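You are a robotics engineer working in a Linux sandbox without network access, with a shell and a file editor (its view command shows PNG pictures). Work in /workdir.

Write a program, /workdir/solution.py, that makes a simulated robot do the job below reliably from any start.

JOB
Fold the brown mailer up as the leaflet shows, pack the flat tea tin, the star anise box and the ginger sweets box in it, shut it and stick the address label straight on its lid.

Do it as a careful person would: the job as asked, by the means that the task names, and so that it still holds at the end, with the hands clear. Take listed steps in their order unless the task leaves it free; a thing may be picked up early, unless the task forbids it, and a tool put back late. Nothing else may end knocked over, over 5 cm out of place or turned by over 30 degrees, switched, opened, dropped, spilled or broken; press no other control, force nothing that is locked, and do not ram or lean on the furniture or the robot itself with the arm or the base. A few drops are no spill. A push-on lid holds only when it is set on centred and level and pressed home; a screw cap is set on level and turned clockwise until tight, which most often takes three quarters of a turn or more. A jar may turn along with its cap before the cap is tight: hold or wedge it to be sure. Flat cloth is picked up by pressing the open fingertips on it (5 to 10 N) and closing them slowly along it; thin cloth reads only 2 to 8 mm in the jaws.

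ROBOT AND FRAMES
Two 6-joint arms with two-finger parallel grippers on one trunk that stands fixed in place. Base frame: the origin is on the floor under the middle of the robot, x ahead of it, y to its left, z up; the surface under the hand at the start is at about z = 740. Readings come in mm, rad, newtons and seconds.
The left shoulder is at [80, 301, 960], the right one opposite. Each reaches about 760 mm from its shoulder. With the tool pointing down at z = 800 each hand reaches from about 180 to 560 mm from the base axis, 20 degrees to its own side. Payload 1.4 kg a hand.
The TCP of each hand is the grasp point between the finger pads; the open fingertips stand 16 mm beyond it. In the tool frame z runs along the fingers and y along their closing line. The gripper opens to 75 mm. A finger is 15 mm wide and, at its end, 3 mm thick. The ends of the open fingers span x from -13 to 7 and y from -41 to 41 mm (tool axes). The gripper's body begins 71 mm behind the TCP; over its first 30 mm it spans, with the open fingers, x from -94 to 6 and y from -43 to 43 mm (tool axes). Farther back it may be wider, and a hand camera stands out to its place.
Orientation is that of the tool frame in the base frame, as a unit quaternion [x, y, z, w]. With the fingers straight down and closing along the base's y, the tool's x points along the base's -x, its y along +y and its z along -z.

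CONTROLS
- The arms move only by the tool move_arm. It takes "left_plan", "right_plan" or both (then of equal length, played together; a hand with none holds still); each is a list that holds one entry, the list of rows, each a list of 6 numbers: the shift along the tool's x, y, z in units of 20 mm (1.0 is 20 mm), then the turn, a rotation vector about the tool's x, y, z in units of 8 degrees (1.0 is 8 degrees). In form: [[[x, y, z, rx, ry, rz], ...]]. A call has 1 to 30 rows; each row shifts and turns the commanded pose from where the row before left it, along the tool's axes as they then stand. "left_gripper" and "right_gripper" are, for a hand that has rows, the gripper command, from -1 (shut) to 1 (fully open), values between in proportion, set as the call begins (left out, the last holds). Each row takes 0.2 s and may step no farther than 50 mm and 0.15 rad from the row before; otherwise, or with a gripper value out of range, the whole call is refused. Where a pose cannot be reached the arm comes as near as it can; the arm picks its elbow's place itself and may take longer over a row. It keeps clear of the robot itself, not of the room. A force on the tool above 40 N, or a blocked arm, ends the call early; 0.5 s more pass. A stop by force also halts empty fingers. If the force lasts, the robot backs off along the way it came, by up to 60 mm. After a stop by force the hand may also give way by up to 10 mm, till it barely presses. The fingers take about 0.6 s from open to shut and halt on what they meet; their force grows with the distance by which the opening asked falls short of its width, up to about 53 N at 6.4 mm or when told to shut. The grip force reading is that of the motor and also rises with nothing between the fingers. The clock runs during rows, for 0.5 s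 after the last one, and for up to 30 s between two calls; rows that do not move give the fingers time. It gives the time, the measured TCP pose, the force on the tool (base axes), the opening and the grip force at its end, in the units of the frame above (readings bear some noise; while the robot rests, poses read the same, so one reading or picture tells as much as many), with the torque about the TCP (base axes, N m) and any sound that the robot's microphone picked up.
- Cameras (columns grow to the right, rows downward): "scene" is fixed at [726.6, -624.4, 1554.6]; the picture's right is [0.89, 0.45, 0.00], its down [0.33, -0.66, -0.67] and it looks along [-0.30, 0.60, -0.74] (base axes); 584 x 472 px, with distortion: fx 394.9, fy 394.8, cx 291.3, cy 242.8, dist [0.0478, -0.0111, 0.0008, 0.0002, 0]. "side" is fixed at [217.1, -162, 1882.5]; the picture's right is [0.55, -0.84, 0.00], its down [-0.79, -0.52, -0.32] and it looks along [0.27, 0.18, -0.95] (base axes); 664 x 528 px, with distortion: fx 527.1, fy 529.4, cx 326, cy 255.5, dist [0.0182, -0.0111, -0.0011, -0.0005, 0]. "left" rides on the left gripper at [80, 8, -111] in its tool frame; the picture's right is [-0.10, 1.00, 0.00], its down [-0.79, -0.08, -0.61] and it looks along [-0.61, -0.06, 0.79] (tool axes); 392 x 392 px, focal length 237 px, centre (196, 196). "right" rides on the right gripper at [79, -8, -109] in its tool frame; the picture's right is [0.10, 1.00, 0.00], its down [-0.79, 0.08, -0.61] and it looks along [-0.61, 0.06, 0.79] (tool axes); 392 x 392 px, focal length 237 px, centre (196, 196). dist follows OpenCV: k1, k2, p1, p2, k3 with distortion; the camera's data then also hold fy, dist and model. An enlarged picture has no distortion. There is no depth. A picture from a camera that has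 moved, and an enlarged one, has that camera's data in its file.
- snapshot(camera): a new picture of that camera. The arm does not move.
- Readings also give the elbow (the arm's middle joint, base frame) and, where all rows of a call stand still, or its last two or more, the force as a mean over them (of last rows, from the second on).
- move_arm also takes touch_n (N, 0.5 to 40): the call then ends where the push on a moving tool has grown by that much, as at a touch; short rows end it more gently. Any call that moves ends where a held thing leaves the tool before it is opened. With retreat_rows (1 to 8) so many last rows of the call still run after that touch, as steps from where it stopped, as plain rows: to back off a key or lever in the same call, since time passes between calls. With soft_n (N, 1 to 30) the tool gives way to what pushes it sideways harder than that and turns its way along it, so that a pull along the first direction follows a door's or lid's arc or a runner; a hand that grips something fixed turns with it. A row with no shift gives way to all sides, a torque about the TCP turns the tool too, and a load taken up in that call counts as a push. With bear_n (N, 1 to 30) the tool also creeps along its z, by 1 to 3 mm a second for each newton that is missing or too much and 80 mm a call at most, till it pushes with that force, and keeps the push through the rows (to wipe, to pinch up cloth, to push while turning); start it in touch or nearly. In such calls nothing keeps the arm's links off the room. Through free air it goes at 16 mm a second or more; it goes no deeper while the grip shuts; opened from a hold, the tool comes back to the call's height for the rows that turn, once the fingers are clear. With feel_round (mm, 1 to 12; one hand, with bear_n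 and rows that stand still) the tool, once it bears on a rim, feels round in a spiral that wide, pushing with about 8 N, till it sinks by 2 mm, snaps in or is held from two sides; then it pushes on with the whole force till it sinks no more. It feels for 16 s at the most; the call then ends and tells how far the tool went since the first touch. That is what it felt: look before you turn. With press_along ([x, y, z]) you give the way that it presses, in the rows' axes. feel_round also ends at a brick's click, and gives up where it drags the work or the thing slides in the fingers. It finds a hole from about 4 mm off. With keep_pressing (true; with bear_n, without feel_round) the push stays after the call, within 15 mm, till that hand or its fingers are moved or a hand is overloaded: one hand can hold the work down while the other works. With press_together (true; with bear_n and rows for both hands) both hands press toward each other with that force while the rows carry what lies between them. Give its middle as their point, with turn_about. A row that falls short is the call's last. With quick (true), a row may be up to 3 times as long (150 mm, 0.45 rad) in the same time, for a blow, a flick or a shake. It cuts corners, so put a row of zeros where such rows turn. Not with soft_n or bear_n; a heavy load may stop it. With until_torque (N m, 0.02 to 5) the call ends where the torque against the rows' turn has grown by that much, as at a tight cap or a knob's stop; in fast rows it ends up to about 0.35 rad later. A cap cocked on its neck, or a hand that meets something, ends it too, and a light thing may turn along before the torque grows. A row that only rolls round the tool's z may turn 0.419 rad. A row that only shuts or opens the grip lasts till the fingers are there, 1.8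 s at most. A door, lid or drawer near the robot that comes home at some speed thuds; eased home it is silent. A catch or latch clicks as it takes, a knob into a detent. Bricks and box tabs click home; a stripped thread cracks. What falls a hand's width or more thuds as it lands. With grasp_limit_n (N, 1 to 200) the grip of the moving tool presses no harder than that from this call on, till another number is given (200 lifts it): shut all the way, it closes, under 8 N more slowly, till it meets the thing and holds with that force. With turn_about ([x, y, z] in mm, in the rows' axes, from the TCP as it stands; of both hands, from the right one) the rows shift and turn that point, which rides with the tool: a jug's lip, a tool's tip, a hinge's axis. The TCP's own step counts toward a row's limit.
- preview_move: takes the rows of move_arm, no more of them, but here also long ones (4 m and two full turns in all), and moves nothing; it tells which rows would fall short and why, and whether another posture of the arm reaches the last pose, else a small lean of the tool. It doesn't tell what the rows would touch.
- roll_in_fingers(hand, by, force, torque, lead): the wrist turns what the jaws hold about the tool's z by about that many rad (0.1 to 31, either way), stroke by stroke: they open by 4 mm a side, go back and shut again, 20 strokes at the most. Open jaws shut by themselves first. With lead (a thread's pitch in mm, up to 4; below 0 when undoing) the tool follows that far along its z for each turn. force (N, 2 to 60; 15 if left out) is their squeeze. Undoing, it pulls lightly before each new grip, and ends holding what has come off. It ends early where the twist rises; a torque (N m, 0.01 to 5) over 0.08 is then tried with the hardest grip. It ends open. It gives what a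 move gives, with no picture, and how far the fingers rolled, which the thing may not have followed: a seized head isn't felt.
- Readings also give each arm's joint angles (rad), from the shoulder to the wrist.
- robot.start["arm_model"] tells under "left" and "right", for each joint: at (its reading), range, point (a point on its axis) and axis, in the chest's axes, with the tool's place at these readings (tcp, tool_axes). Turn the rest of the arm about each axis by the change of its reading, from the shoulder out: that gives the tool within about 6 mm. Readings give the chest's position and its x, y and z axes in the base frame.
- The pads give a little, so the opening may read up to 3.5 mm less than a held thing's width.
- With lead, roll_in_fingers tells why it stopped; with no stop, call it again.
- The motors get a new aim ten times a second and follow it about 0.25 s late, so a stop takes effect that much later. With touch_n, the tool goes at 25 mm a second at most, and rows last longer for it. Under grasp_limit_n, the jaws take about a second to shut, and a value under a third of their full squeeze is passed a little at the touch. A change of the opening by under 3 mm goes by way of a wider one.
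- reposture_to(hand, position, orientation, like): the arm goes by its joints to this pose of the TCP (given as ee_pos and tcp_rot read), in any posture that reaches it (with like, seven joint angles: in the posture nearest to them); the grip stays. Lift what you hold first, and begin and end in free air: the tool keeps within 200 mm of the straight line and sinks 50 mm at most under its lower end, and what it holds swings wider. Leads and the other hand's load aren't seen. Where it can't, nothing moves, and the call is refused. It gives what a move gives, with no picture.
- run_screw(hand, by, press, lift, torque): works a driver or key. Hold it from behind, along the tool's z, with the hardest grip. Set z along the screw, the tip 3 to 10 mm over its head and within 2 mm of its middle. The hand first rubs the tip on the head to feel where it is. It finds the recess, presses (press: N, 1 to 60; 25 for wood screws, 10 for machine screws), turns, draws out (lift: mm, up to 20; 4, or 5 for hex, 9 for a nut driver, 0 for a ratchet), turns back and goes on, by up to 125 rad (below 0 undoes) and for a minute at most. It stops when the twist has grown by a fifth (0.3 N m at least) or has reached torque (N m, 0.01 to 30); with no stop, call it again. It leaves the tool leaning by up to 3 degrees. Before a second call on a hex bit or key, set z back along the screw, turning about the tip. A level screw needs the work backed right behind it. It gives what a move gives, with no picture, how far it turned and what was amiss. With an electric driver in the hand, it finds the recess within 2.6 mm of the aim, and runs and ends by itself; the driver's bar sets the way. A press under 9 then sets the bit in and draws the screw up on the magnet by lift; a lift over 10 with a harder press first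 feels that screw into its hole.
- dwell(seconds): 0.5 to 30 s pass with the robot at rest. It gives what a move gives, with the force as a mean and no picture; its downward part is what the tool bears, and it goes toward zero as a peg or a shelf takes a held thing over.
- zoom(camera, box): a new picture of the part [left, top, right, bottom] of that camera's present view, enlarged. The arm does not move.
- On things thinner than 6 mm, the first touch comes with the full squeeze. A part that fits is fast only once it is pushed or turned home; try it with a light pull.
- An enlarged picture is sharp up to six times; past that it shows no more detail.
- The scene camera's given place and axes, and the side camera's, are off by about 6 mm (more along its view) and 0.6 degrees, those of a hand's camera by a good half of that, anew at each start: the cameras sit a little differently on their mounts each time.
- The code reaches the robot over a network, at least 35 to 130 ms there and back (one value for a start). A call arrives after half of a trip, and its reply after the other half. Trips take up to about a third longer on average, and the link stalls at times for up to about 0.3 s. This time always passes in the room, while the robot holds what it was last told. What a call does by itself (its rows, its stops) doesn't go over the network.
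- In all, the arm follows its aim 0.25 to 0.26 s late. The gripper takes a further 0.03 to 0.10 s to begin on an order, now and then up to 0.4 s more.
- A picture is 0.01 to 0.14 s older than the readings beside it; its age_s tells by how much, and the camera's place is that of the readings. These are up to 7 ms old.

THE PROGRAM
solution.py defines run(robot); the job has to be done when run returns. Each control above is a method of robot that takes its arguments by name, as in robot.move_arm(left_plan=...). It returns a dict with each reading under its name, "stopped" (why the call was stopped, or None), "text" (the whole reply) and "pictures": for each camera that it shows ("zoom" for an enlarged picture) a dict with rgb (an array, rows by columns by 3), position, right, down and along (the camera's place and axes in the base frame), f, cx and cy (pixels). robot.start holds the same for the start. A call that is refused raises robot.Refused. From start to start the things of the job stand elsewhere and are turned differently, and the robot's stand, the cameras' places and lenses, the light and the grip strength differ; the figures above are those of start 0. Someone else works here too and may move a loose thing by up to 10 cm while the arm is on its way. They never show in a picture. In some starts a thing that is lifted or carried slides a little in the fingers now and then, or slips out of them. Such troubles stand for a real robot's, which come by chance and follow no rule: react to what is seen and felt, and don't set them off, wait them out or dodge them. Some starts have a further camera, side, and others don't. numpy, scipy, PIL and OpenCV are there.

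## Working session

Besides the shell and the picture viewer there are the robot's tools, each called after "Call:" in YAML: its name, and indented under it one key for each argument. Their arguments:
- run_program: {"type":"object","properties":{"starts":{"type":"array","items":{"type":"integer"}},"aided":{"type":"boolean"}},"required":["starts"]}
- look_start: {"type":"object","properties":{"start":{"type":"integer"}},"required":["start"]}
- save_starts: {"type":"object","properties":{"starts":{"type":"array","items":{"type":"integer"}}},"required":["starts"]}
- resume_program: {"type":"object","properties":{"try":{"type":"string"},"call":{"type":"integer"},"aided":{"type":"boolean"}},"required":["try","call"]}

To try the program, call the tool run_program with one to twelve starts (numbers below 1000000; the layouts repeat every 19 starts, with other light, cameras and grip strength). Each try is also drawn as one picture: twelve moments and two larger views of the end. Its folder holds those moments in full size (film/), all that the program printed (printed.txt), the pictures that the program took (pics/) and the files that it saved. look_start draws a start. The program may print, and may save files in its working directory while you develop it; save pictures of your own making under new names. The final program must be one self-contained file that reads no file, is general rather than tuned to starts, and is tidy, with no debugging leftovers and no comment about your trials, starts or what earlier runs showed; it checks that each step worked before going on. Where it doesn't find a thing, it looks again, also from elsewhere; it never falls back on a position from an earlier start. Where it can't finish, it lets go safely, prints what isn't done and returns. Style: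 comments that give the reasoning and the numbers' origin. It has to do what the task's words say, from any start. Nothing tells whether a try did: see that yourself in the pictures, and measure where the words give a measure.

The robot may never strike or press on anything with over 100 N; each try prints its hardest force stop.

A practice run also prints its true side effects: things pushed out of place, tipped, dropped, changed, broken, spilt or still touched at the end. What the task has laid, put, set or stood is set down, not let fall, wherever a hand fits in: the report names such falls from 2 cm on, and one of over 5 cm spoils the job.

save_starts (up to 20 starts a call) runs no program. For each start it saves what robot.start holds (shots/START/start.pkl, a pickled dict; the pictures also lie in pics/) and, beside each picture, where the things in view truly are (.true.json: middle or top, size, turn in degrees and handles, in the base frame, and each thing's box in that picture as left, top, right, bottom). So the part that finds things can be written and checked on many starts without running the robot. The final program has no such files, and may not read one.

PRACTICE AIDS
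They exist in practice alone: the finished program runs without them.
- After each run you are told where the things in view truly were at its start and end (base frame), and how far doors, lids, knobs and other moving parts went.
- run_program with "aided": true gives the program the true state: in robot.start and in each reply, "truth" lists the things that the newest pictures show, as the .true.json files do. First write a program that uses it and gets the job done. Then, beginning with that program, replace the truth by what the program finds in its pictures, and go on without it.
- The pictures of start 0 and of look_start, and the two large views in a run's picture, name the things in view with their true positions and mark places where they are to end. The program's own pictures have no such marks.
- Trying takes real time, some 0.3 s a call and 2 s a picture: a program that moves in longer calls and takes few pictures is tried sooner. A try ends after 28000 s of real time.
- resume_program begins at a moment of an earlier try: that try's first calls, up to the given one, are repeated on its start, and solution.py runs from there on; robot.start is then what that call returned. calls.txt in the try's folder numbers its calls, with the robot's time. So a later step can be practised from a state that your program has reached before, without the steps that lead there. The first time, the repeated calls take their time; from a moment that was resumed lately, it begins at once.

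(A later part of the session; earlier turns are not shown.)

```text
truly, at the end (base frame, mm): brown mailer middle [394.0, 112.0, 741.0], turned -68.0 degrees; flat tea tin middle [405.0, 81.0, 751.0], turned -68.0 degrees; star anise box middle [381.0, 140.0, 751.0], turned -68.0 degrees; ginger sweets box middle [391.0, 113.0, 768.0], turned -68.0 degrees; address label middle [406.0, 92.0, 810.0], turned -67.0 degrees; brown mailer left wall top middle [360.0, 196.0, 811.0], turned to 81.5 degrees (shut 90.0, open 0.0); brown mailer left lid wing middle [364.0, 188.0, 783.0], turned to 91.7 degrees (shut 90.0, open 0.0); brown mailer left outer wall middle [359.0, 199.0, 776.0], turned to 89.7 degrees (shut 90.0, open 0.0); brown mailer left inner wall middle [361.0, 193.0, 778.0], turned to 97.9 degrees (shut 90.0, open 0.0); brown mailer right wall top middle [427.0, 29.0, 811.0], turned to 81.5 degrees (shut 90.0, open 0.0); brown mailer right front ear middle [397.0, 17.0, 775.0], turned to 89.5 degrees (shut 90.0, open 0.0); brown mailer lid middle [394.0, 113.0, 809.0], turned to 90.8 degrees (shut 90.0, open 0.0); brown mailer front wall middle [338.0, 90.0, 776.0], turned to 88.9 degrees (shut 90.0, open 0.0); brown mailer right lid wing middle [425.0, 38.0, 783.0], turned to 93.9 degrees (shut 90.0, open 0.0); brown mailer tuck flap middle [341.0, 91.0, 776.0], turned to 88.8 degrees (shut 90.0, open 0.0); brown mailer right inner wall middle [426.0, 32.0, 778.0], turned to 97.8 degrees (shut 90.0, open 0.0)
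truly, parts that move: brown mailer right front ear turns from 90 (shut) to 0 (open) degrees: -0 at the start, -16.8 to 149.3 on the way, 89.5 at the end; brown mailer front wall turns from 90 (shut) to 0 (open) degrees: 0 at the start, 0 to 144 on the way, 88.9 at the end; brown mailer right outer wall turns from 90 (shut) to 0 (open) degrees: -0 at the start, -0.1 to 90.4 on the way, 89.7 at the end; brown mailer right wall top turns from 90 (shut) to 0 (open) degrees: 0 at the start, 0 to 97.9 on the way, 81.5 at the end; brown mailer right inner wall turns from 90 (shut) to 0 (open) degrees: 0 at the start, 0 to 99.9 on the way, 97.8 at the end; brown mailer right back ear turns from 90 (shut) to 0 (open) degrees: 0 at the start, -26 to 145.1 on the way, 89.5 at the end; brown mailer back wall turns from 90 (shut) to 0 (open) degrees: -0 at the start, -0.4 to 147.2 on the way, 91.1 at the end; brown mailer left front ear turns from 90 (shut) to 0 (open) degrees: -0 at the start, -16.8 to 154.3 on the way, 89.5 at the end
tag 240243-6151
    label at [1.8 3.9 0.8] [99.3]
#594 == stick_label t=1380: box 394,112,741 y-68
#595 == end t=1380: box 394,112,741 y-68 back=91 flap=89 front=89 LBear=90 LFear=90 Lliner=98 Lrim=82 Lwall=90 Lwing=92 lid=91 RBear=90 RFear=90 Rliner=98 Rrim=82 Rwall=90 Rwing=94
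 real 2488 cpu 220

start 130: the program ran to its end; ended at 1440 s after 603 calls; force stops 0; side effects: none; picture: runs/065_start130/film.png
truly, at the start (base frame, mm): brown mailer middle [362.0, -35.0, 741.0], turned -116.0 degrees; flat tea tin middle [620.0, 282.0, 748.0], turned 18.0 degrees; brown mailer inside top [366.0, -36.0, 743.0], turned -116.0 degrees; star anise box middle [306.0, 282.0, 748.0], turned 158.0 degrees; ginger sweets box middle [665.0, 58.0, 748.0], turned -6.0 degrees; address label middle [294.0, -424.0, 815.0], turned -66.0 degrees; brown mailer right outer wall middle [306.0, -150.0, 741.0], turned to -0.0 degrees (shut 90.0, open 0.0); brown mailer left front ear middle [330.0, 110.0, 741.0], turned to -0.0 degrees (shut 90.0, open 0.0); brown mailer right wall top middle [290.0, -184.0, 741.0], turned to 0.0 degrees (shut 90.0, open 0.0); brown mailer right front ear middle [229.0, -99.0, 741.0], turned to -0.0 degrees (shut 90.0, open 0.0); brown mailer right back ear middle [395.0, -179.0, 741.0], turned to 0.0 degrees (shut 90.0, open 0.0); brown mailer right inner wall middle [274.0, -218.0, 741.0], turned to 0.0 degrees (shut 90.0, open 0.0); brown mailer left outer wall middle [418.0, 81.0, 741.0], turned to -0.0 degrees (shut 90.0, open 0.0); brown mailer front wall middle [278.0, 6.0, 741.0], turned to 0.0 degrees (shut 90.0, open 0.0); brown mailer left wall top middle [434.0, 115.0, 741.0], turned to 0.0 degrees (shut 90.0, open 0.0); brown mailer back wall middle [446.0, -75.0, 741.0], turned to -0.0 degrees (shut 90.0, open 0.0)
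truly, at the end (base frame, mm): brown mailer middle [395.0, 111.0, 741.0], turned -69.0 degrees; flat tea tin middle [403.0, 81.0, 751.0], turned 110.0 degrees; brown mailer inside top [398.0, 112.0, 743.0], turned -69.0 degrees; star anise box middle [382.0, 141.0, 751.0], turned 111.0 degrees; ginger sweets box middle [391.0, 114.0, 768.0], turned -70.0 degrees; address label middle [399.0, 93.0, 812.0], turned -68.0 degrees; brown mailer left wall top middle [362.0, 195.0, 811.0], turned to 81.2 degrees (shut 90.0, open 0.0); brown mailer left lid wing middle [366.0, 187.0, 784.0], turned to 92.2 degrees (shut 90.0, open 0.0); brown mailer left front ear middle [331.0, 183.0, 775.0], turned to 89.5 degrees (shut 90.0, open 0.0); brown mailer left outer wall middle [361.0, 198.0, 776.0], turned to 89.7 degrees (shut 90.0, open 0.0); brown mailer left inner wall middle [364.0, 192.0, 778.0], turned to 98.2 degrees (shut 90.0, open 0.0); brown mailer right wall top middle [427.0, 27.0, 811.0], turned to 81.1 degrees (shut 90.0, open 0.0); brown mailer left back ear middle [392.0, 207.0, 774.0], turned to 89.5 degrees (shut 90.0, open 0.0); brown mailer right front ear middle [396.0, 15.0, 775.0], turned to 89.5 degrees (shut 90.0, open 0.0); brown mailer lid middle [395.0, 111.0, 810.0], turned to 89.4 degrees (shut 90.0, open 0.0); brown mailer tuck flap middle [342.0, 91.0, 779.0], turned to 90.3 degrees (shut 90.0, open 0.0)
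truly, parts that move: brown mailer right outer wall turns from 90 (shut) to 0 (open) degrees: -0 at the start, -0.2 to 90.4 on the way, 89.7 at the end; brown mailer left front ear turns from 90 (shut) to 0 (open) degrees: -0 at the start, -12.6 to 146.8 on the way, 89.5 at the end; brown mailer right wall top turns from 90 (shut) to 0 (open) degrees: 0 at the start, 0 to 98.3 on the way, 81.1 at the end; brown mailer right front ear turns from 90 (shut) to 0 (open) degrees: -0 at the start, -12.6 to 147.4 on the way, 89.5 at the end; brown mailer right back ear turns from 90 (shut) to 0 (open) degrees: 0 at the start, -23.8 to 140 on the way, 89.5 at the end; brown mailer right inner wall turns from 90 (shut) to 0 (open) degrees: 0 at the start, 0 to 109.4 on the way, 98.2 at the end; brown mailer left outer wall turns from 90 (shut) to 0 (open) degrees: -0 at the start, -0 to 90.4 on the way, 89.7 at the end; brown mailer front wall turns from 90 (shut) to 0 (open) degrees: 0 at the start, 0 to 142.4 on the way, 89 at the end
tag 240244-0061
    label at [-1.4 -2.4  1.1] [99.6]
#602 == stick_label t=1439: box 395,111,741 y-69
#603 == end t=1440: box 395,111,741 y-69 back=91 flap=90 front=89 LBear=90 LFear=90 Lliner=98 Lrim=81 Lwall=90 Lwing=92 lid=89 RBear=90 RFear=90 Rliner=98 Rrim=81 Rwall=90 Rwing=92
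 real 2458 cpu 223

start 131: the program ran to its end; ended at 1441 s after 616 calls; force stops 0; side effects: none; picture: runs/065_start131/film.png
truly, at the start (base frame, mm): brown mailer middle [348.0, 15.0, 741.0], turned -107.0 degrees; flat tea tin middle [253.0, 345.0, 748.0], turned 9.0 degrees; brown mailer inside top [352.0, 14.0, 743.0], turned -107.0 degrees; star anise box middle [552.0, 203.0, 748.0], turned 147.0 degrees; ginger sweets box middle [369.0, 388.0, 748.0], turned 150.0 degrees; address label middle [456.0, -252.0, 815.0], turned -115.0 degrees; brown mailer right front ear middle [226.0, -70.0, 741.0], turned to -0.0 degrees (shut 90.0, open 0.0); brown mailer right outer wall middle [311.0, -108.0, 741.0], turned to -0.0 degrees (shut 90.0, open 0.0); brown mailer front wall middle [259.0, 42.0, 741.0], turned to 0.0 degrees (shut 90.0, open 0.0); brown mailer right wall top middle [300.0, -144.0, 741.0], turned to 0.0 degrees (shut 90.0, open 0.0); brown mailer right inner wall middle [289.0, -179.0, 741.0], turned to 0.0 degrees (shut 90.0, open 0.0); brown mailer right back ear middle [402.0, -123.0, 741.0], turned to 0.0 degrees (shut 90.0, open 0.0); brown mailer left front ear middle [294.0, 153.0, 741.0], turned to -0.0 degrees (shut 90.0, open 0.0); brown mailer left inner wall middle [407.0, 209.0, 741.0], turned to 0.0 degrees (shut 90.0, open 0.0); brown mailer back wall middle [438.0, -12.0, 741.0], turned to -0.0 degrees (shut 90.0, open 0.0); brown mailer left wall top middle [396.0, 173.0, 741.0], turned to 0.0 degrees (shut 90.0, open 0.0)
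truly, at the end (base frame, mm): brown mailer middle [399.0, 104.0, 741.0], turned -71.0 degrees; flat tea tin middle [406.0, 74.0, 751.0], turned 109.0 degrees; brown mailer inside top [403.0, 106.0, 743.0], turned -71.0 degrees; star anise box middle [387.0, 134.0, 751.0], turned 109.0 degrees; ginger sweets box middle [398.0, 107.0, 768.0], turned 109.0 degrees; address label middle [404.0, 84.0, 811.0], turned -69.0 degrees; brown mailer left wall top middle [370.0, 190.0, 811.0], turned to 83.2 degrees (shut 90.0, open 0.0); brown mailer left front ear middle [339.0, 179.0, 775.0], turned to 89.5 degrees (shut 90.0, open 0.0); brown mailer left lid wing middle [373.0, 182.0, 783.0], turned to 91.0 degrees (shut 90.0, open 0.0); brown mailer left outer wall middle [369.0, 193.0, 776.0], turned to 89.6 degrees (shut 90.0, open 0.0); brown mailer left inner wall middle [371.0, 186.0, 777.0], turned to 96.2 degrees (shut 90.0, open 0.0); brown mailer right wall top middle [429.0, 19.0, 811.0], turned to 81.6 degrees (shut 90.0, open 0.0); brown mailer left back ear middle [400.0, 200.0, 774.0], turned to 89.5 degrees (shut 90.0, open 0.0); brown mailer right front ear middle [397.0, 8.0, 775.0], turned to 89.5 degrees (shut 90.0, open 0.0); brown mailer lid middle [400.0, 104.0, 809.0], turned to 90.5 degrees (shut 90.0, open 0.0); brown mailer right lid wing middle [427.0, 28.0, 783.0], turned to 92.7 degrees (shut 90.0, open 0.0)
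truly, parts that move: brown mailer right front ear turns from 90 (shut) to 0 (open) degrees: -0 at the start, -11.6 to 148.4 on the way, 89.5 at the end; brown mailer right outer wall turns from 90 (shut) to 0 (open) degrees: -0 at the start, -0.1 to 90.4 on the way, 89.7 at the end; brown mailer front wall turns from 90 (shut) to 0 (open) degrees: 0 at the start, 0 to 141.9 on the way, 88.9 at the end; brown mailer right wall top turns from 90 (shut) to 0 (open) degrees: 0 at the start, 0 to 98 on the way, 81.6 at the end; brown mailer right inner wall turns from 90 (shut) to 0 (open) degrees: 0 at the start, -0.1 to 99.5 on the way, 97.8 at the end; brown mailer right back ear turns from 90 (shut) to 0 (open) degrees: 0 at the start, -32.1 to 141.7 on the way, 89.5 at the end; brown mailer left front ear turns from 90 (shut) to 0 (open) degrees: -0 at the start, -11.6 to 150.9 on the way, 89.5 at the end; brown mailer left inner wall turns from 90 (shut) to 0 (open) degrees: 0 at the start, -0.1 to 101.2 on the way, 96.2 at the end
tag 240245-9331
    label at [ 0.5 -2.2  1.4] [97.]
#615 == stick_label t=1440: box 399,104,741 y-71
#616 == end t=1441: box 399,104,741 y-71 back=91 flap=89 front=89 LBear=90 LFear=90 Lliner=96 Lrim=83 Lwall=90 Lwing=91 lid=90 RBear=90 RFear=90 Rliner=98 Rrim=82 Rwall=90 Rwing=93
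 real 2401 cpu 225

start 132: the program ran to its end; ended at 1680 s after 699 calls; force stops 0; side effects: none; picture: runs/065_start132/film.png
truly, at the start (base frame, mm): brown mailer middle [496.0, 230.0, 741.0], turned 164.0 degrees; flat tea tin middle [309.0, 488.0, 748.0], turned -35.0 degrees; brown mailer inside top [495.0, 226.0, 743.0], turned 164.0 degrees; star anise box middle [415.0, 584.0, 748.0], turned 31.0 degrees; ginger sweets box middle [548.0, 422.0, 748.0], turned -14.0 degrees; address label middle [504.0, -234.0, 815.0], turned -108.0 degrees; brown mailer right inner wall middle [301.0, 287.0, 741.0], turned to 0.0 degrees (shut 90.0, open 0.0); brown mailer right lid wing middle [340.0, 82.0, 741.0], turned to 0.0 degrees (shut 90.0, open 0.0); brown mailer right wall top middle [337.0, 276.0, 741.0], turned to 0.0 degrees (shut 90.0, open 0.0); brown mailer right outer wall middle [373.0, 266.0, 741.0], turned to -0.0 degrees (shut 90.0, open 0.0); brown mailer right back ear middle [358.0, 174.0, 741.0], turned to 0.0 degrees (shut 90.0, open 0.0); brown mailer right front ear middle [410.0, 351.0, 741.0], turned to -0.0 degrees (shut 90.0, open 0.0); brown mailer tuck flap middle [419.0, -33.0, 741.0], turned to -0.0 degrees (shut 90.0, open 0.0); brown mailer lid middle [444.0, 52.0, 741.0], turned to -0.0 degrees (shut 90.0, open 0.0); brown mailer back wall middle [470.0, 140.0, 741.0], turned to -0.0 degrees (shut 90.0, open 0.0); brown mailer front wall middle [522.0, 319.0, 741.0], turned to 0.0 degrees (shut 90.0, open 0.0)
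truly, at the end (base frame, mm): brown mailer middle [391.0, 109.0, 741.0], turned -72.0 degrees; flat tea tin middle [400.0, 79.0, 751.0], turned -73.0 degrees; brown mailer inside top [395.0, 111.0, 743.0], turned -72.0 degrees; star anise box middle [382.0, 140.0, 751.0], turned -73.0 degrees; ginger sweets box middle [392.0, 112.0, 768.0], turned -73.0 degrees; address label middle [399.0, 90.0, 811.0], turned -70.0 degrees; brown mailer left wall top middle [363.0, 195.0, 811.0], turned to 81.5 degrees (shut 90.0, open 0.0); brown mailer left front ear middle [332.0, 185.0, 775.0], turned to 89.5 degrees (shut 90.0, open 0.0); brown mailer left lid wing middle [366.0, 187.0, 784.0], turned to 90.5 degrees (shut 90.0, open 0.0); brown mailer left outer wall middle [362.0, 198.0, 776.0], turned to 89.7 degrees (shut 90.0, open 0.0); brown mailer left inner wall middle [365.0, 192.0, 778.0], turned to 97.8 degrees (shut 90.0, open 0.0); brown mailer right wall top middle [419.0, 24.0, 811.0], turned to 83.9 degrees (shut 90.0, open 0.0); brown mailer left back ear middle [394.0, 205.0, 774.0], turned to 89.5 degrees (shut 90.0, open 0.0); brown mailer right front ear middle [388.0, 13.0, 775.0], turned to 89.5 degrees (shut 90.0, open 0.0); brown mailer lid middle [392.0, 110.0, 809.0], turned to 90.0 degrees (shut 90.0, open 0.0); brown mailer right lid wing middle [417.0, 33.0, 784.0], turned to 92.4 degrees (shut 90.0, open 0.0)
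truly, parts that move: brown mailer right inner wall turns from 90 (shut) to 0 (open) degrees: 0 at the start, 0 to 108 on the way, 95.4 at the end; brown mailer right lid wing turns from 90 (shut) to 0 (open) degrees: 0 at the start, -0.1 to 155.9 on the way, 92.4 at the end; brown mailer right wall top turns from 90 (shut) to 0 (open) degrees: 0 at the start, -0.2 to 98.6 on the way, 83.9 at the end; brown mailer right outer wall turns from 90 (shut) to 0 (open) degrees: -0 at the start, -0.6 to 90.4 on the way, 89.6 at the end; brown mailer right back ear turns from 90 (shut) to 0 (open) degrees: 0 at the start, -26.9 to 142.5 on the way, 89.5 at the end; brown mailer right front ear turns from 90 (shut) to 0 (open) degrees: -0 at the start, -14.9 to 153.5 on the way, 89.5 at the end; brown mailer tuck flap turns from 90 (shut) to 0 (open) degrees: -0 at the start, -0.3 to 131.8 on the way, 89.7 at the end; brown mailer lid turns from 90 (shut) to 0 (open) degrees: -0 at the start, -14.9 to 91.2 on the way, 90 at the end
tag 240244-6111
    label at [0.  0.7 1. ] [99.9]
#698 == stick_label t=1679: box 391,109,741 y-72
#699 == end t=1680: box 391,109,741 y-72 back=91 flap=90 front=89 LBear=90 LFear=90 Lliner=98 Lrim=82 Lwall=90 Lwing=90 lid=90 RBear=90 RFear=90 Rliner=95 Rrim=84 Rwall=90 Rwing=92
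 real 2714 cpu 261

start 133: the program ran to its end; ended at 1615 s after 712 calls; force stops 0; side effects: none; picture: runs/065_start133/film.png
truly, at the start (base frame, mm): brown mailer middle [465.0, 142.0, 741.0], turned 118.0 degrees; flat tea tin middle [429.0, 566.0, 748.0], turned 43.0 degrees; brown mailer inside top [461.0, 140.0, 743.0], turned 118.0 degrees; star anise box middle [354.0, 437.0, 748.0], turned 95.0 degrees; ginger sweets box middle [568.0, 418.0, 748.0], turned -177.0 degrees; address label middle [527.0, -213.0, 815.0], turned -126.0 degrees; brown mailer tuck flap middle [222.0, 15.0, 741.0], turned to -0.0 degrees (shut 90.0, open 0.0); brown mailer left lid wing middle [350.0, -40.0, 741.0], turned to 0.0 degrees (shut 90.0, open 0.0); brown mailer lid middle [300.0, 56.0, 741.0], turned to -0.0 degrees (shut 90.0, open 0.0); brown mailer back wall middle [382.0, 99.0, 741.0], turned to -0.0 degrees (shut 90.0, open 0.0); brown mailer left back ear middle [437.0, -4.0, 741.0], turned to 0.0 degrees (shut 90.0, open 0.0); brown mailer right lid wing middle [250.0, 151.0, 741.0], turned to 0.0 degrees (shut 90.0, open 0.0); brown mailer right inner wall middle [370.0, 322.0, 741.0], turned to 0.0 degrees (shut 90.0, open 0.0); brown mailer right wall top middle [388.0, 289.0, 741.0], turned to 0.0 degrees (shut 90.0, open 0.0); brown mailer right back ear middle [329.0, 202.0, 741.0], turned to 0.0 degrees (shut 90.0, open 0.0); brown mailer right outer wall middle [405.0, 255.0, 741.0], turned to -0.0 degrees (shut 90.0, open 0.0)
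truly, at the end (base frame, mm): brown mailer middle [361.0, 83.0, 741.0], turned -63.0 degrees; flat tea tin middle [373.0, 53.0, 751.0], turned 118.0 degrees; brown mailer inside top [365.0, 85.0, 743.0], turned -63.0 degrees; star anise box middle [345.0, 111.0, 751.0], turned 117.0 degrees; ginger sweets box middle [359.0, 87.0, 768.0], turned 117.0 degrees; address label middle [368.0, 65.0, 810.0], turned -61.0 degrees; brown mailer left wall top middle [320.0, 163.0, 811.0], turned to 81.8 degrees (shut 90.0, open 0.0); brown mailer right wall top middle [402.0, 3.0, 810.0], turned to 93.9 degrees (shut 90.0, open 0.0); brown mailer left lid wing middle [325.0, 156.0, 783.0], turned to 90.5 degrees (shut 90.0, open 0.0); brown mailer left outer wall middle [319.0, 166.0, 776.0], turned to 89.7 degrees (shut 90.0, open 0.0); brown mailer left inner wall middle [322.0, 160.0, 778.0], turned to 97.5 degrees (shut 90.0, open 0.0); brown mailer right front ear middle [373.0, -12.0, 775.0], turned to 89.5 degrees (shut 90.0, open 0.0); brown mailer left back ear middle [349.0, 178.0, 774.0], turned to 89.5 degrees (shut 90.0, open 0.0); brown mailer left front ear middle [291.0, 148.0, 775.0], turned to 89.5 degrees (shut 90.0, open 0.0); brown mailer lid middle [361.0, 83.0, 808.0], turned to 91.0 degrees (shut 90.0, open 0.0); brown mailer front wall middle [308.0, 56.0, 776.0], turned to 89.1 degrees (shut 90.0, open 0.0)
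truly, parts that move: brown mailer tuck flap turns from 90 (shut) to 0 (open) degrees: -0 at the start, -1.3 to 136.9 on the way, 88.6 at the end; brown mailer left lid wing turns from 90 (shut) to 0 (open) degrees: 0 at the start, -21 to 153.3 on the way, 90.5 at the end; brown mailer lid turns from 90 (shut) to 0 (open) degrees: -0 at the start, -21.4 to 91.2 on the way, 91 at the end; brown mailer back wall turns from 90 (shut) to 0 (open) degrees: -0 at the start, -0.4 to 146.1 on the way, 91.1 at the end; brown mailer left back ear turns from 90 (shut) to 0 (open) degrees: 0 at the start, -30.4 to 144.4 on the way, 89.5 at the end; brown mailer right lid wing turns from 90 (shut) to 0 (open) degrees: 0 at the start, 0 to 144.3 on the way, 89.1 at the end; brown mailer right inner wall turns from 90 (shut) to 0 (open) degrees: 0 at the start, 0 to 111.1 on the way, 85.5 at the end; brown mailer right wall top turns from 90 (shut) to 0 (open) degrees: 0 at the start, -0.4 to 94.9 on the way, 93.9 at the end
tag 240243-4856
    label at [-0.2 -1.   1.4] [95.8]
#711 == stick_label t=1614: box 361,83,741 y-63
#712 == end t=1615: box 361,83,741 y-63 back=91 flap=89 front=89 LBear=90 LFear=90 Lliner=98 Lrim=82 Lwall=90 Lwing=90 lid=91 RBear=90 RFear=90 Rliner=86 Rrim=94 Rwall=90 Rwing=89
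 real 2771 cpu 257

start 134: the program ran to its end; ended at 1468 s after 611 calls; force stops 0; side effects: none; picture: runs/065_start134/film.png
truly, at the start (base frame, mm): brown mailer middle [340.0, 54.0, 741.0], turned -105.0 degrees; flat tea tin middle [249.0, 297.0, 748.0], turned 73.0 degrees; brown mailer inside top [343.0, 53.0, 743.0], turned -105.0 degrees; star anise box middle [394.0, 399.0, 748.0], turned 59.0 degrees; ginger sweets box middle [534.0, 285.0, 748.0], turned 117.0 degrees; address label middle [299.0, -366.0, 815.0], turned -94.0 degrees; brown mailer right front ear middle [221.0, -34.0, 741.0], turned to -0.0 degrees (shut 90.0, open 0.0); brown mailer right outer wall middle [307.0, -69.0, 741.0], turned to -0.0 degrees (shut 90.0, open 0.0); brown mailer right wall top middle [297.0, -106.0, 741.0], turned to 0.0 degrees (shut 90.0, open 0.0); brown mailer front wall middle [250.0, 78.0, 741.0], turned to 0.0 degrees (shut 90.0, open 0.0); brown mailer right inner wall middle [288.0, -142.0, 741.0], turned to 0.0 degrees (shut 90.0, open 0.0); brown mailer right back ear middle [399.0, -82.0, 741.0], turned to 0.0 degrees (shut 90.0, open 0.0); brown mailer back wall middle [430.0, 31.0, 741.0], turned to -0.0 degrees (shut 90.0, open 0.0); brown mailer left front ear middle [280.0, 190.0, 741.0], turned to -0.0 degrees (shut 90.0, open 0.0); brown mailer left inner wall middle [392.0, 251.0, 741.0], turned to 0.0 degrees (shut 90.0, open 0.0); brown mailer left wall top middle [382.0, 215.0, 741.0], turned to 0.0 degrees (shut 90.0, open 0.0)
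truly, at the end (base frame, mm): brown mailer middle [400.0, 104.0, 741.0], turned -70.0 degrees; flat tea tin middle [408.0, 74.0, 751.0], turned 110.0 degrees; brown mailer inside top [404.0, 106.0, 743.0], turned -70.0 degrees; star anise box middle [387.0, 134.0, 751.0], turned 109.0 degrees; ginger sweets box middle [398.0, 105.0, 768.0], turned 110.0 degrees; address label middle [406.0, 83.0, 812.0], turned -69.0 degrees; brown mailer left wall top middle [370.0, 189.0, 811.0], turned to 83.3 degrees (shut 90.0, open 0.0); brown mailer left lid wing middle [373.0, 181.0, 785.0], turned to 91.7 degrees (shut 90.0, open 0.0); brown mailer left front ear middle [339.0, 178.0, 775.0], turned to 89.5 degrees (shut 90.0, open 0.0); brown mailer left outer wall middle [369.0, 192.0, 776.0], turned to 89.6 degrees (shut 90.0, open 0.0); brown mailer left inner wall middle [371.0, 186.0, 777.0], turned to 96.1 degrees (shut 90.0, open 0.0); brown mailer right wall top middle [430.0, 19.0, 811.0], turned to 80.4 degrees (shut 90.0, open 0.0); brown mailer left back ear middle [400.0, 200.0, 774.0], turned to 89.5 degrees (shut 90.0, open 0.0); brown mailer right front ear middle [399.0, 8.0, 775.0], turned to 89.5 degrees (shut 90.0, open 0.0); brown mailer lid middle [400.0, 104.0, 810.0], turned to 89.0 degrees (shut 90.0, open 0.0); brown mailer right lid wing middle [427.0, 28.0, 785.0], turned to 92.4 degrees (shut 90.0, open 0.0)
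truly, parts that move: brown mailer right front ear turns from 90 (shut) to 0 (open) degrees: -0 at the start, -13.2 to 146.1 on the way, 89.5 at the end; brown mailer right outer wall turns from 90 (shut) to 0 (open) degrees: -0 at the start, -0.1 to 90.4 on the way, 89.7 at the end; brown mailer right wall top turns from 90 (shut) to 0 (open) degrees: 0 at the start, 0 to 97.5 on the way, 80.4 at the end; brown mailer front wall turns from 90 (shut) to 0 (open) degrees: 0 at the start, 0 to 142.7 on the way, 89.1 at the end; brown mailer right inner wall turns from 90 (shut) to 0 (open) degrees: 0 at the start, 0 to 109.7 on the way, 98.9 at the end; brown mailer right back ear turns from 90 (shut) to 0 (open) degrees: 0 at the start, -26.9 to 141.9 on the way, 89.5 at the end; brown mailer back wall turns from 90 (shut) to 0 (open) degrees: -0 at the start, -0.4 to 147.5 on the way, 91.1 at the end; brown mailer left front ear turns from 90 (shut) to 0 (open) degrees: -0 at the start, -13.2 to 146.4 on the way, 89.5 at the end
tag 240244-8832
    label at [ 1.8 -0.7  1.2] [90.1]
#610 == stick_label t=1467: flap=91
#611 == end t=1468: box 400,104,741 y-70 back=91 flap=91 front=89 LBear=90 LFear=90 Lliner=96 Lrim=83 Lwall=90 Lwing=92 lid=89 RBear=90 RFear=90 Rliner=99 Rrim=80 Rwall=90 Rwing=92
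 real 2461 cpu 243

start 135: the program ran to its end; ended at 1430 s after 585 calls; force stops 0; side effects: none; picture: runs/065_start135/film.png
truly, at the start (base frame, mm): brown mailer middle [387.0, 133.0, 741.0], turned -91.0 degrees; flat tea tin middle [520.0, 370.0, 748.0], turned -29.0 degrees; brown mailer inside top [391.0, 133.0, 743.0], turned -91.0 degrees; star anise box middle [628.0, 419.0, 748.0], turned 61.0 degrees; ginger sweets box middle [554.0, 556.0, 748.0], turned 32.0 degrees; address label middle [559.0, -215.0, 815.0], turned -67.0 degrees; brown mailer right front ear middle [293.0, 18.0, 741.0], turned to -0.0 degrees (shut 90.0, open 0.0); brown mailer front wall middle [294.0, 135.0, 741.0], turned to -0.0 degrees (shut 90.0, open 0.0); brown mailer right outer wall middle [385.0, 5.0, 741.0], turned to -0.0 degrees (shut 90.0, open 0.0); brown mailer right wall top middle [385.0, -32.0, 741.0], turned to 0.0 degrees (shut 90.0, open 0.0); brown mailer right inner wall middle [384.0, -70.0, 741.0], turned to 0.0 degrees (shut 90.0, open 0.0); brown mailer right back ear middle [477.0, 16.0, 741.0], turned to 0.0 degrees (shut 90.0, open 0.0); brown mailer left front ear middle [297.0, 251.0, 741.0], turned to -0.0 degrees (shut 90.0, open 0.0); brown mailer back wall middle [481.0, 132.0, 741.0], turned to -0.0 degrees (shut 90.0, open 0.0); brown mailer left outer wall middle [389.0, 261.0, 741.0], turned to -0.0 degrees (shut 90.0, open 0.0); brown mailer left wall top middle [389.0, 299.0, 741.0], turned to 0.0 degrees (shut 90.0, open 0.0)
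truly, at the end (base frame, mm): brown mailer middle [389.0, 102.0, 741.0], turned -72.0 degrees; flat tea tin middle [394.0, 74.0, 751.0], turned -72.0 degrees; brown mailer inside top [392.0, 104.0, 743.0], turned -72.0 degrees; star anise box middle [376.0, 135.0, 751.0], turned 107.0 degrees; ginger sweets box middle [387.0, 109.0, 768.0], turned 108.0 degrees; address label middle [395.0, 81.0, 810.0], turned -71.0 degrees; brown mailer left wall top middle [361.0, 188.0, 811.0], turned to 81.5 degrees (shut 90.0, open 0.0); brown mailer left front ear middle [330.0, 178.0, 775.0], turned to 89.5 degrees (shut 90.0, open 0.0); brown mailer right wall top middle [416.0, 17.0, 811.0], turned to 81.5 degrees (shut 90.0, open 0.0); brown mailer left outer wall middle [360.0, 192.0, 776.0], turned to 89.7 degrees (shut 90.0, open 0.0); brown mailer left lid wing middle [365.0, 179.0, 783.0], turned to 93.4 degrees (shut 90.0, open 0.0); brown mailer left inner wall middle [362.0, 185.0, 778.0], turned to 97.8 degrees (shut 90.0, open 0.0); brown mailer right front ear middle [385.0, 7.0, 775.0], turned to 89.5 degrees (shut 90.0, open 0.0); brown mailer left back ear middle [392.0, 198.0, 774.0], turned to 89.5 degrees (shut 90.0, open 0.0); brown mailer right lid wing middle [415.0, 24.0, 782.0], turned to 89.2 degrees (shut 90.0, open 0.0); brown mailer right inner wall middle [415.0, 20.0, 778.0], turned to 97.8 degrees (shut 90.0, open 0.0)
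truly, parts that move: brown mailer right front ear turns from 90 (shut) to 0 (open) degrees: -0 at the start, -12.7 to 147.4 on the way, 89.5 at the end; brown mailer front wall turns from 90 (shut) to 0 (open) degrees: -0 at the start, -0 to 142.4 on the way, 89.2 at the end; brown mailer right outer wall turns from 90 (shut) to 0 (open) degrees: -0 at the start, -0.1 to 90.4 on the way, 89.7 at the end; brown mailer right wall top turns from 90 (shut) to 0 (open) degrees: 0 at the start, 0 to 94.8 on the way, 81.5 at the end; brown mailer right inner wall turns from 90 (shut) to 0 (open) degrees: 0 at the start, -0.1 to 105.4 on the way, 97.8 at the end; brown mailer right back ear turns from 90 (shut) to 0 (open) degrees: 0 at the start, -26.5 to 128.7 on the way, 89.5 at the end; brown mailer left front ear turns from 90 (shut) to 0 (open) degrees: -0 at the start, -12.7 to 144.3 on the way, 89.5 at the end; brown mailer back wall turns from 90 (shut) to 0 (open) degrees: -0 at the start, -0.4 to 147.3 on the way, 91.1 at the end
tag 240245-3252
    label at [1.5 0.  0.2] [99.8]
#584 == stick_label t=1428: box 389,102,741 y-72
#585 == end t=1430: box 389,102,741 y-72 back=91 flap=88 front=89 LBear=90 LFear=90 Lliner=98 Lrim=82 Lwall=90 Lwing=93 lid=91 RBear=90 RFear=90 Rliner=98 Rrim=82 Rwall=90 Rwing=89
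 real 2405 cpu 223

start 136: the program ran to its end; ended at 1437 s after 611 calls; force stops 0; side effects: none; picture: runs/065_start136/film.png
truly, at the start (base frame, mm): brown mailer middle [358.0, -37.0, 741.0], turned -121.0 degrees; flat tea tin middle [669.0, 366.0, 748.0], turned -148.0 degrees; brown mailer inside top [361.0, -39.0, 743.0], turned -121.0 degrees; star anise box middle [335.0, 222.0, 748.0], turned -156.0 degrees; ginger sweets box middle [485.0, 285.0, 748.0], turned -82.0 degrees; address label middle [328.0, -391.0, 815.0], turned -99.0 degrees; brown mailer right front ear middle [219.0, -90.0, 741.0], turned to -0.0 degrees (shut 90.0, open 0.0); brown mailer right outer wall middle [293.0, -147.0, 741.0], turned to -0.0 degrees (shut 90.0, open 0.0); brown mailer right wall top middle [273.0, -180.0, 741.0], turned to 0.0 degrees (shut 90.0, open 0.0); brown mailer front wall middle [278.0, 10.0, 741.0], turned to 0.0 degrees (shut 90.0, open 0.0); brown mailer right inner wall middle [255.0, -212.0, 741.0], turned to 0.0 degrees (shut 90.0, open 0.0); brown mailer right back ear middle [378.0, -184.0, 741.0], turned to 0.0 degrees (shut 90.0, open 0.0); brown mailer back wall middle [439.0, -85.0, 741.0], turned to -0.0 degrees (shut 90.0, open 0.0); brown mailer left front ear middle [338.0, 110.0, 741.0], turned to -0.0 degrees (shut 90.0, open 0.0); brown mailer left outer wall middle [423.0, 73.0, 741.0], turned to -0.0 degrees (shut 90.0, open 0.0); brown mailer right lid wing middle [463.0, -225.0, 741.0], turned to 0.0 degrees (shut 90.0, open 0.0)
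truly, at the end (base frame, mm): brown mailer middle [392.0, 105.0, 741.0], turned -71.0 degrees; flat tea tin middle [399.0, 75.0, 751.0], turned -71.0 degrees; brown mailer inside top [396.0, 106.0, 743.0], turned -71.0 degrees; star anise box middle [380.0, 134.0, 751.0], turned -71.0 degrees; ginger sweets box middle [391.0, 108.0, 768.0], turned -70.0 degrees; address label middle [403.0, 85.0, 811.0], turned -70.0 degrees; brown mailer left wall top middle [363.0, 190.0, 811.0], turned to 80.9 degrees (shut 90.0, open 0.0); brown mailer left lid wing middle [366.0, 182.0, 784.0], turned to 91.1 degrees (shut 90.0, open 0.0); brown mailer left front ear middle [331.0, 179.0, 776.0], turned to 89.5 degrees (shut 90.0, open 0.0); brown mailer left outer wall middle [362.0, 193.0, 776.0], turned to 89.7 degrees (shut 90.0, open 0.0); brown mailer left inner wall middle [364.0, 186.0, 778.0], turned to 98.4 degrees (shut 90.0, open 0.0); brown mailer right wall top middle [422.0, 19.0, 811.0], turned to 81.7 degrees (shut 90.0, open 0.0); brown mailer left back ear middle [393.0, 200.0, 774.0], turned to 89.5 degrees (shut 90.0, open 0.0); brown mailer right front ear middle [390.0, 8.0, 776.0], turned to 89.5 degrees (shut 90.0, open 0.0); brown mailer lid middle [393.0, 105.0, 810.0], turned to 89.7 degrees (shut 90.0, open 0.0); brown mailer right lid wing middle [419.0, 28.0, 784.0], turned to 92.3 degrees (shut 90.0, open 0.0)
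truly, parts that move: brown mailer right front ear turns from 90 (shut) to 0 (open) degrees: -0 at the start, -13.8 to 147.6 on the way, 89.5 at the end; brown mailer right outer wall turns from 90 (shut) to 0 (open) degrees: -0 at the start, -0.1 to 90.4 on the way, 89.7 at the end; brown mailer right wall top turns from 90 (shut) to 0 (open) degrees: 0 at the start, 0 to 99 on the way, 81.7 at the end; brown mailer front wall turns from 90 (shut) to 0 (open) degrees: 0 at the start, 0 to 143 on the way, 87.7 at the end; brown mailer right inner wall turns from 90 (shut) to 0 (open) degrees: 0 at the start, 0 to 109.8 on the way, 97.7 at the end; brown mailer right back ear turns from 90 (shut) to 0 (open) degrees: 0 at the start, -26.7 to 145.1 on the way, 89.5 at the end; brown mailer back wall turns from 90 (shut) to 0 (open) degrees: -0 at the start, -0.4 to 147.4 on the way, 91.1 at the end; brown mailer left front ear turns from 90 (shut) to 0 (open) degrees: -0 at the start, -13.8 to 152.4 on the way, 89.5 at the end
tag 240243-9387
    label at [1.1 4.4 1. ] [95.2]
#610 == stick_label t=1436: box 392,105,741 y-71
#611 == end t=1437: box 392,105,741 y-71 back=91 flap=90 front=88 LBear=90 LFear=90 Lliner=98 Lrim=81 Lwall=90 Lwing=91 lid=90 RBear=90 RFear=90 Rliner=98 Rrim=82 Rwall=90 Rwing=92
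 real 2570 cpu 220

start 137: the program ran to its end; ended at 1394 s after 577 calls; force stops 0; side effects: none; picture: runs/065_start137/film.png
truly, at the start (base frame, mm): brown mailer middle [428.0, 95.0, 741.0], turned -82.0 degrees; flat tea tin middle [436.0, 382.0, 748.0], turned 7.0 degrees; brown mailer inside top [432.0, 95.0, 743.0], turned -82.0 degrees; star anise box middle [437.0, 534.0, 748.0], turned -7.0 degrees; ginger sweets box middle [537.0, 342.0, 748.0], turned -10.0 degrees; address label middle [394.0, -282.0, 815.0], turned -84.0 degrees; brown mailer right front ear middle [353.0, -33.0, 741.0], turned to -0.0 degrees (shut 90.0, open 0.0); brown mailer front wall middle [336.0, 82.0, 741.0], turned to 0.0 degrees (shut 90.0, open 0.0); brown mailer right outer wall middle [446.0, -32.0, 741.0], turned to -0.0 degrees (shut 90.0, open 0.0); brown mailer right wall top middle [451.0, -69.0, 741.0], turned to 0.0 degrees (shut 90.0, open 0.0); brown mailer left front ear middle [322.0, 198.0, 741.0], turned to -0.0 degrees (shut 90.0, open 0.0); brown mailer right inner wall middle [456.0, -106.0, 741.0], turned to 0.0 degrees (shut 90.0, open 0.0); brown mailer right back ear middle [535.0, -8.0, 741.0], turned to 0.0 degrees (shut 90.0, open 0.0); brown mailer left outer wall middle [411.0, 222.0, 741.0], turned to -0.0 degrees (shut 90.0, open 0.0); brown mailer back wall middle [521.0, 107.0, 741.0], turned to -0.0 degrees (shut 90.0, open 0.0); brown mailer left wall top middle [406.0, 259.0, 741.0], turned to 0.0 degrees (shut 90.0, open 0.0)
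truly, at the end (base frame, mm): brown mailer middle [409.0, 102.0, 741.0], turned -72.0 degrees; flat tea tin middle [415.0, 72.0, 751.0], turned 108.0 degrees; brown mailer inside top [413.0, 103.0, 743.0], turned -72.0 degrees; star anise box middle [397.0, 133.0, 751.0], turned -72.0 degrees; ginger sweets box middle [405.0, 104.0, 768.0], turned -73.0 degrees; address label middle [417.0, 80.0, 812.0], turned -72.0 degrees; brown mailer left wall top middle [381.0, 188.0, 811.0], turned to 84.4 degrees (shut 90.0, open 0.0); brown mailer left front ear middle [349.0, 177.0, 775.0], turned to 89.5 degrees (shut 90.0, open 0.0); brown mailer left lid wing middle [384.0, 179.0, 785.0], turned to 91.9 degrees (shut 90.0, open 0.0); brown mailer left outer wall middle [380.0, 191.0, 776.0], turned to 89.6 degrees (shut 90.0, open 0.0); brown mailer left inner wall middle [382.0, 184.0, 777.0], turned to 95.0 degrees (shut 90.0, open 0.0); brown mailer right wall top middle [437.0, 16.0, 811.0], turned to 81.1 degrees (shut 90.0, open 0.0); brown mailer left back ear middle [412.0, 198.0, 774.0], turned to 89.5 degrees (shut 90.0, open 0.0); brown mailer right front ear middle [405.0, 6.0, 775.0], turned to 89.5 degrees (shut 90.0, open 0.0); brown mailer lid middle [409.0, 102.0, 811.0], turned to 88.8 degrees (shut 90.0, open 0.0); brown mailer right lid wing middle [434.0, 25.0, 785.0], turned to 92.0 degrees (shut 90.0, open 0.0)
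truly, parts that move: brown mailer right front ear turns from 90 (shut) to 0 (open) degrees: -0 at the start, -13.7 to 149.5 on the way, 89.5 at the end; brown mailer front wall turns from 90 (shut) to 0 (open) degrees: 0 at the start, 0 to 142.9 on the way, 88.5 at the end; brown mailer right outer wall turns from 90 (shut) to 0 (open) degrees: -0 at the start, -0.2 to 90.4 on the way, 89.7 at the end; brown mailer right wall top turns from 90 (shut) to 0 (open) degrees: 0 at the start, 0 to 98.5 on the way, 81.1 at the end; brown mailer left front ear turns from 90 (shut) to 0 (open) degrees: -0 at the start, -13.7 to 146.7 on the way, 89.5 at the end; brown mailer right inner wall turns from 90 (shut) to 0 (open) degrees: 0 at the start, 0 to 101.8 on the way, 98.3 at the end; brown mailer right back ear turns from 90 (shut) to 0 (open) degrees: 0 at the start, -25 to 143.4 on the way, 89.5 at the end; brown mailer left outer wall turns from 90 (shut) to 0 (open) degrees: -0 at the start, -0 to 90.4 on the way, 89.6 at the end
tag 240243-8814
    label at [3.  0.6 0.3] [90.4]
#576 == stick_label t=1392: box 409,102,741 y-72
#577 == end t=1394: box 409,102,741 y-72 back=91 flap=91 front=88 LBear=90 LFear=90 Lliner=95 Lrim=84 Lwall=90 Lwing=92 lid=89 RBear=90 RFear=90 Rliner=98 Rrim=81 Rwall=90 Rwing=92
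 real 2517 cpu 231

start 144: the program ran to its end; ended at 1470 s after 589 calls; force stops 0; side effects: none; picture: runs/065_start144/film.png
truly, at the start (base frame, mm): brown mailer middle [459.0, 90.0, 742.0], turned -118.0 degrees; flat tea tin middle [569.0, 395.0, 748.0], turned 111.0 degrees; brown mailer inside top [462.0, 89.0, 743.0], turned -118.0 degrees; star anise box middle [414.0, 466.0, 748.0], turned 112.0 degrees; ginger sweets box middle [760.0, 323.0, 748.0], turned -29.0 degrees; address label middle [452.0, -264.0, 815.0], turned -110.0 degrees; label feeder middle [488.0, -277.0, 777.0], turned -110.0 degrees; brown mailer right inner wall middle [362.0, -88.0, 742.0], turned to 0.0 degrees (shut 90.0, open 0.0); brown mailer right wall top middle [380.0, -55.0, 742.0], turned to -0.0 degrees (shut 90.0, open 0.0); brown mailer right outer wall middle [398.0, -22.0, 742.0], turned to 0.0 degrees (shut 90.0, open 0.0); brown mailer right back ear middle [484.0, -56.0, 742.0], turned to 0.0 degrees (shut 90.0, open 0.0)
truly, at the end (base frame, mm): brown mailer middle [398.0, 107.0, 741.0], turned -70.0 degrees; flat tea tin middle [409.0, 77.0, 751.0], turned 111.0 degrees; brown mailer inside top [402.0, 109.0, 743.0], turned -70.0 degrees; star anise box middle [384.0, 137.0, 751.0], turned 111.0 degrees; ginger sweets box middle [397.0, 111.0, 768.0], turned -70.0 degrees; address label middle [406.0, 86.0, 812.0], turned -70.0 degrees; brown mailer left wall top middle [367.0, 192.0, 811.0], turned to 81.7 degrees (shut 90.0, open 0.0); brown mailer left lid wing middle [370.0, 185.0, 784.0], turned to 89.9 degrees (shut 90.0, open 0.0); brown mailer left front ear middle [336.0, 181.0, 775.0], turned to 89.5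 degrees (shut 90.0, open 0.0); brown mailer left outer wall middle [366.0, 195.0, 776.0], turned to 89.7 degrees (shut 90.0, open 0.0); brown mailer left inner wall middle [368.0, 189.0, 778.0], turned to 97.7 degrees (shut 90.0, open 0.0); brown mailer right wall top middle [429.0, 23.0, 811.0], turned to 81.7 degrees (shut 90.0, open 0.0); brown mailer left back ear middle [397.0, 203.0, 774.0], turned to 89.5 degrees (shut 90.0, open 0.0); brown mailer right front ear middle [397.0, 11.0, 775.0], turned to 89.5 degrees (shut 90.0, open 0.0); brown mailer lid middle [398.0, 108.0, 810.0], turned to 89.4 degrees (shut 90.0, open 0.0); brown mailer right lid wing middle [426.0, 32.0, 784.0], turned to 93.0 degrees (shut 90.0, open 0.0)
truly, parts that move: brown mailer right inner wall turns from 90 (shut) to 0 (open) degrees: 0 at the start, 0 to 102 on the way, 97.7 at the end; brown mailer right wall top turns from 90 (shut) to 0 (open) degrees: -0 at the start, -0 to 98.7 on the way, 81.7 at the end; brown mailer right outer wall turns from 90 (shut) to 0 (open) degrees: 0 at the start, -0.3 to 90.4 on the way, 89.7 at the end; brown mailer right back ear turns from 90 (shut) to 0 (open) degrees: 0 at the start, -25.4 to 139.7 on the way, 89.5 at the end; brown mailer right front ear turns from 90 (shut) to 0 (open) degrees: 0 at the start, -13.2 to 147.3 on the way, 89.5 at the end; brown mailer front wall turns from 90 (shut) to 0 (open) degrees: 0 at the start, -0.1 to 142.7 on the way, 88.3 at the end; brown mailer back wall turns from 90 (shut) to 0 (open) degrees: 0 at the start, -0.4 to 147 on the way, 91.1 at the end; brown mailer right lid wing turns from 90 (shut) to 0 (open) degrees: 0 at the start, 0 to 156.8 on the way, 93 at the end
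tag 240244-5330
    label at [ 3.  -0.7  0.1] [98.6]
#588 == stick_label t=1468: box 398,107,741 y-70
#589 == end t=1470: box 398,107,741 y-70 back=91 flap=90 front=88 LBear=90 LFear=90 Lliner=98 Lrim=82 Lwall=90 Lwing=90 lid=89 RBear=90 RFear=90 Rliner=98 Rrim=82 Rwall=90 Rwing=93
 real 2526 cpu 232
```

```bash
cd /workdir; cp -r src /tmp/src_065; sed -n '/== pack_goods/,$p' runs/065_start133/log.txt | cut -c1-180; for d in runs/065_start*; do echo -n "${d:14}: "; sed -n '/== lay_out/,/== raise_walls/p' $d/log.txt | grep -oE 'look crease.*back=[789][0-9/]+' | grep -oE 'back=.*' | tr '\n' ' '; echo -n "| squeezes L $(sed -n '/== turn_ears/,/== fold_left/p' $d/log.txt | grep -c squeezed) R $(sed -n '/== fold_left/,/== fold_right/p' $d/log.txt | grep -c squeezed) | resync $(grep -c resync $d/log.txt) reach $(grep -c 'out of reach' $d/log.txt) left $(grep -c 'held thing left' $d/log.txt) wings $(grep -c 'look lift_w' $d/log.txt) drags $(grep -c 'look drag' $d/log.txt) tucks $(grep -c 'look wedged' $d/log.txt) press $(grep -c 'look press_' $d/log.txt)"; echo; done
```

```text
#557 == pack_goods t=1256:
#560 pinch: box 401,103,742 y-74 front=89 |l tip -30,-58,43 err 0,1,-1 F -1,-2,1 op 2.5
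#563 look grip_f: 398,104,-74 sh 52 front=93/89
#566 swept: box 402,103,742 y-74 lid=-4 Rwing=144 |r tip 46,47,137 err 3,-6,-2 F 1,-1,1
#572 look crease: 399,104,-74 sh 66 Rwing=84
#578 pinch: lid=-1 Rwing=81 |r tip 47,-59,43 err 2,-0,-1 F 1,-3,1 op 2.5
#581 look grip_f: 399,104,-74 sh 70 front=95/89
#584 swept: box 405,100,742 y-75 Lwing=153 lid=-5 |l tip -45,53,136 err -2,-3,-2 F -4,-6,2
#590 look crease: 402,101,-75 sh 67 Lwing=90
#593 pinch: flap=-1 Lwing=91 lid=-2 |l tip -34,79,224 err 1,1,1 F 1,3,4 op 2.2
#594 swept: box 408,101,742 y-76 back=83 flap=98 lid=-21 |l tip -35,89,185 err 3,-2,-1 F -3,-2,5 op 2.2
#602 look bend_p: 402,103,-74 sh 69 front=97/89 lid=-5 flap=59
    l tuck the flap in cost max 1.7 at 10, mean 0.1
#605 swept: box 405,102,741 y-74 flap=69 lid=9 |l tip -2,78,188 err 2,2,2 F 2,6,4 op 61.2
#607 swept: flap=57 lid=8 |l tip -2,83,156 err 2,4,3 F 0,2,2 op 61.2
#609 swept: lid=12 |l tip -3,62,148 err 1,17,3 F -2,-3,2 op 45.7
#615 look wedged: 382,98,-71 sh 39 ERR -3,4,-5 back=90 lid=5 flap=134/54 Lwing=84/91
#615 look wedged: 378,93,-66 sh 66 back=91 lid=4 flap=57
#622 look leave_: 364,87,-64 sh 64 lid=6/2 flap=51
    r hold the front wall cost max 3.0 at 0, mean 3.0
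#625 pinch: box 367,86,742 y-64 |r tip 33,-59,42 err 3,-0,-2 F -1,-2,2 op 2.5
#628 look grip_f: 363,87,-64 sh 58 front=88 Rwall=85/90
#631 swept: flap=87 lid=4 |l tip -3,29,187 err -0,-1,1 F 4,3,2 op 61.6
#633 swept: flap=121 lid=6 |l tip -4,38,158 err -1,-5,2 F -2,-4,2 op 61.9
#635 swept: flap=124 lid=8 |l tip -2,27,148 err 0,1,3 F 1,2,4 op 46.1
#641 look wedged: 364,86,-63 sh 67 lid=10 flap=123 RFear=86 Rwing=83
    chock 94/32/105 1.0
#645 swept: box 365,84,742 y-64 tilt1 flap=135 lid=20 |l tip -1,6,128 err 4,20,9 F 2,5,5 op 46.8
  #646 stopped in row 3 (left hand): the held thing left the tool; the commanded pose is now the measured one
  #649 stopped in row 2 (left hand): the held thing left the tool; the commanded pose is now the measured one
#651 swept: box 362,83,742 y-63 flap=130 lid=68 Rliner=86 Rrim=95 Rwing=88 |l tip -1,-27,80 err 0,2,4 F 0,3,4 op 42.8
#653 swept: box 363,84,741 y-63 flap=103 lid=74 |l tip -1,-38,81 err 3,3,1 F 1,0,1 op 51.5
#655 swept: flap=100 lid=77 |l tip -1,-45,80 err 3,5,1 F -2,1,2 op 67.7
#668 look tuck: 360,85,-63 sh 64 lid=90 flap=85 Rrim=83/94
#669 == shut t=1511: flap=89
    found feeder err 1,1,1 sh 85
#677 label: |r tip 333,8,163 err 0,0,1 F -1,6,-1 op 0.4
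#680 look fetch_: 359,86,-63 sh 59 ERR -2,-0,-0 Rrim=83/94
    label at [ 2.1  0.  -2.8] [62.1]
#687 look stayed: 360,85,-63 sh 61 Rrim=83/94 Rliner=97/86
#689 label: |r tip 19,-29,84 err 0,-0,1 F -0,1,3 op 0.4
#690 resync: |l tip 20,25,91 err 0,-6,-5 F -4,-3,-0
#707 look stayed: 358,84,-63 sh 64 Rrim=83/94
    label at [-0.2 -1.   1.4] [95.8]
#711 == stick_label t=1614: box 361,83,741 y-63
#712 == end t=1615: box 361,83,741 y-63 back=91 flap=89 front=89 LBear=90 LFear=90 Lliner=98 Lrim=82 Lwall=90 Lwing=90 lid=91 RBear=90 RFear=90 Rliner=86 Rrim=94 Rwall=90 Rwing=89
116: back=83 back=89 | squeezes L 2 R 3 | resync 1 reach 0 left 2 wings 1 drags 2 tucks 1 press 0
117: back=86 | squeezes L 3 R 3 | resync 1 reach 0 left 2 wings 1 drags 3 tucks 1 press 0
128: back=83 back=86 | squeezes L 2 R 4 | resync 1 reach 0 left 1 wings 1 drags 2 tucks 1 press 0
130: back=85 | squeezes L 3 R 3 | resync 0 reach 0 left 3 wings 1 drags 3 tucks 1 press 0
131: back=85 back=88 | squeezes L 3 R 2 | resync 1 reach 0 left 2 wings 2 drags 3 tucks 1 press 0
132: back=83 back=87 | squeezes L 3 R 4 | resync 1 reach 0 left 2 wings 1 drags 11 tucks 1 press 0
133: back=85 back=88 | squeezes L 3 R 4 | resync 2 reach 0 left 2 wings 1 drags 9 tucks 3 press 0
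134: back=86 | squeezes L 4 R 4 | resync 0 reach 0 left 3 wings 1 drags 2 tucks 1 press 2
135: back=84 back=87 | squeezes L 3 R 3 | resync 0 reach 0 left 3 wings 1 drags 2 tucks 1 press 0
136: back=86 | squeezes L 3 R 5 | resync 1 reach 0 left 2 wings 1 drags 3 tucks 1 press 0
137: back=84 back=86 | squeezes L 3 R 3 | resync 0 reach 0 left 2 wings 2 drags 1 tucks 1 press 0
144: back=86 | squeezes L 3 R 3 | resync 2 reach 0 left 3 wings 1 drags 3 tucks 1 press 0
```

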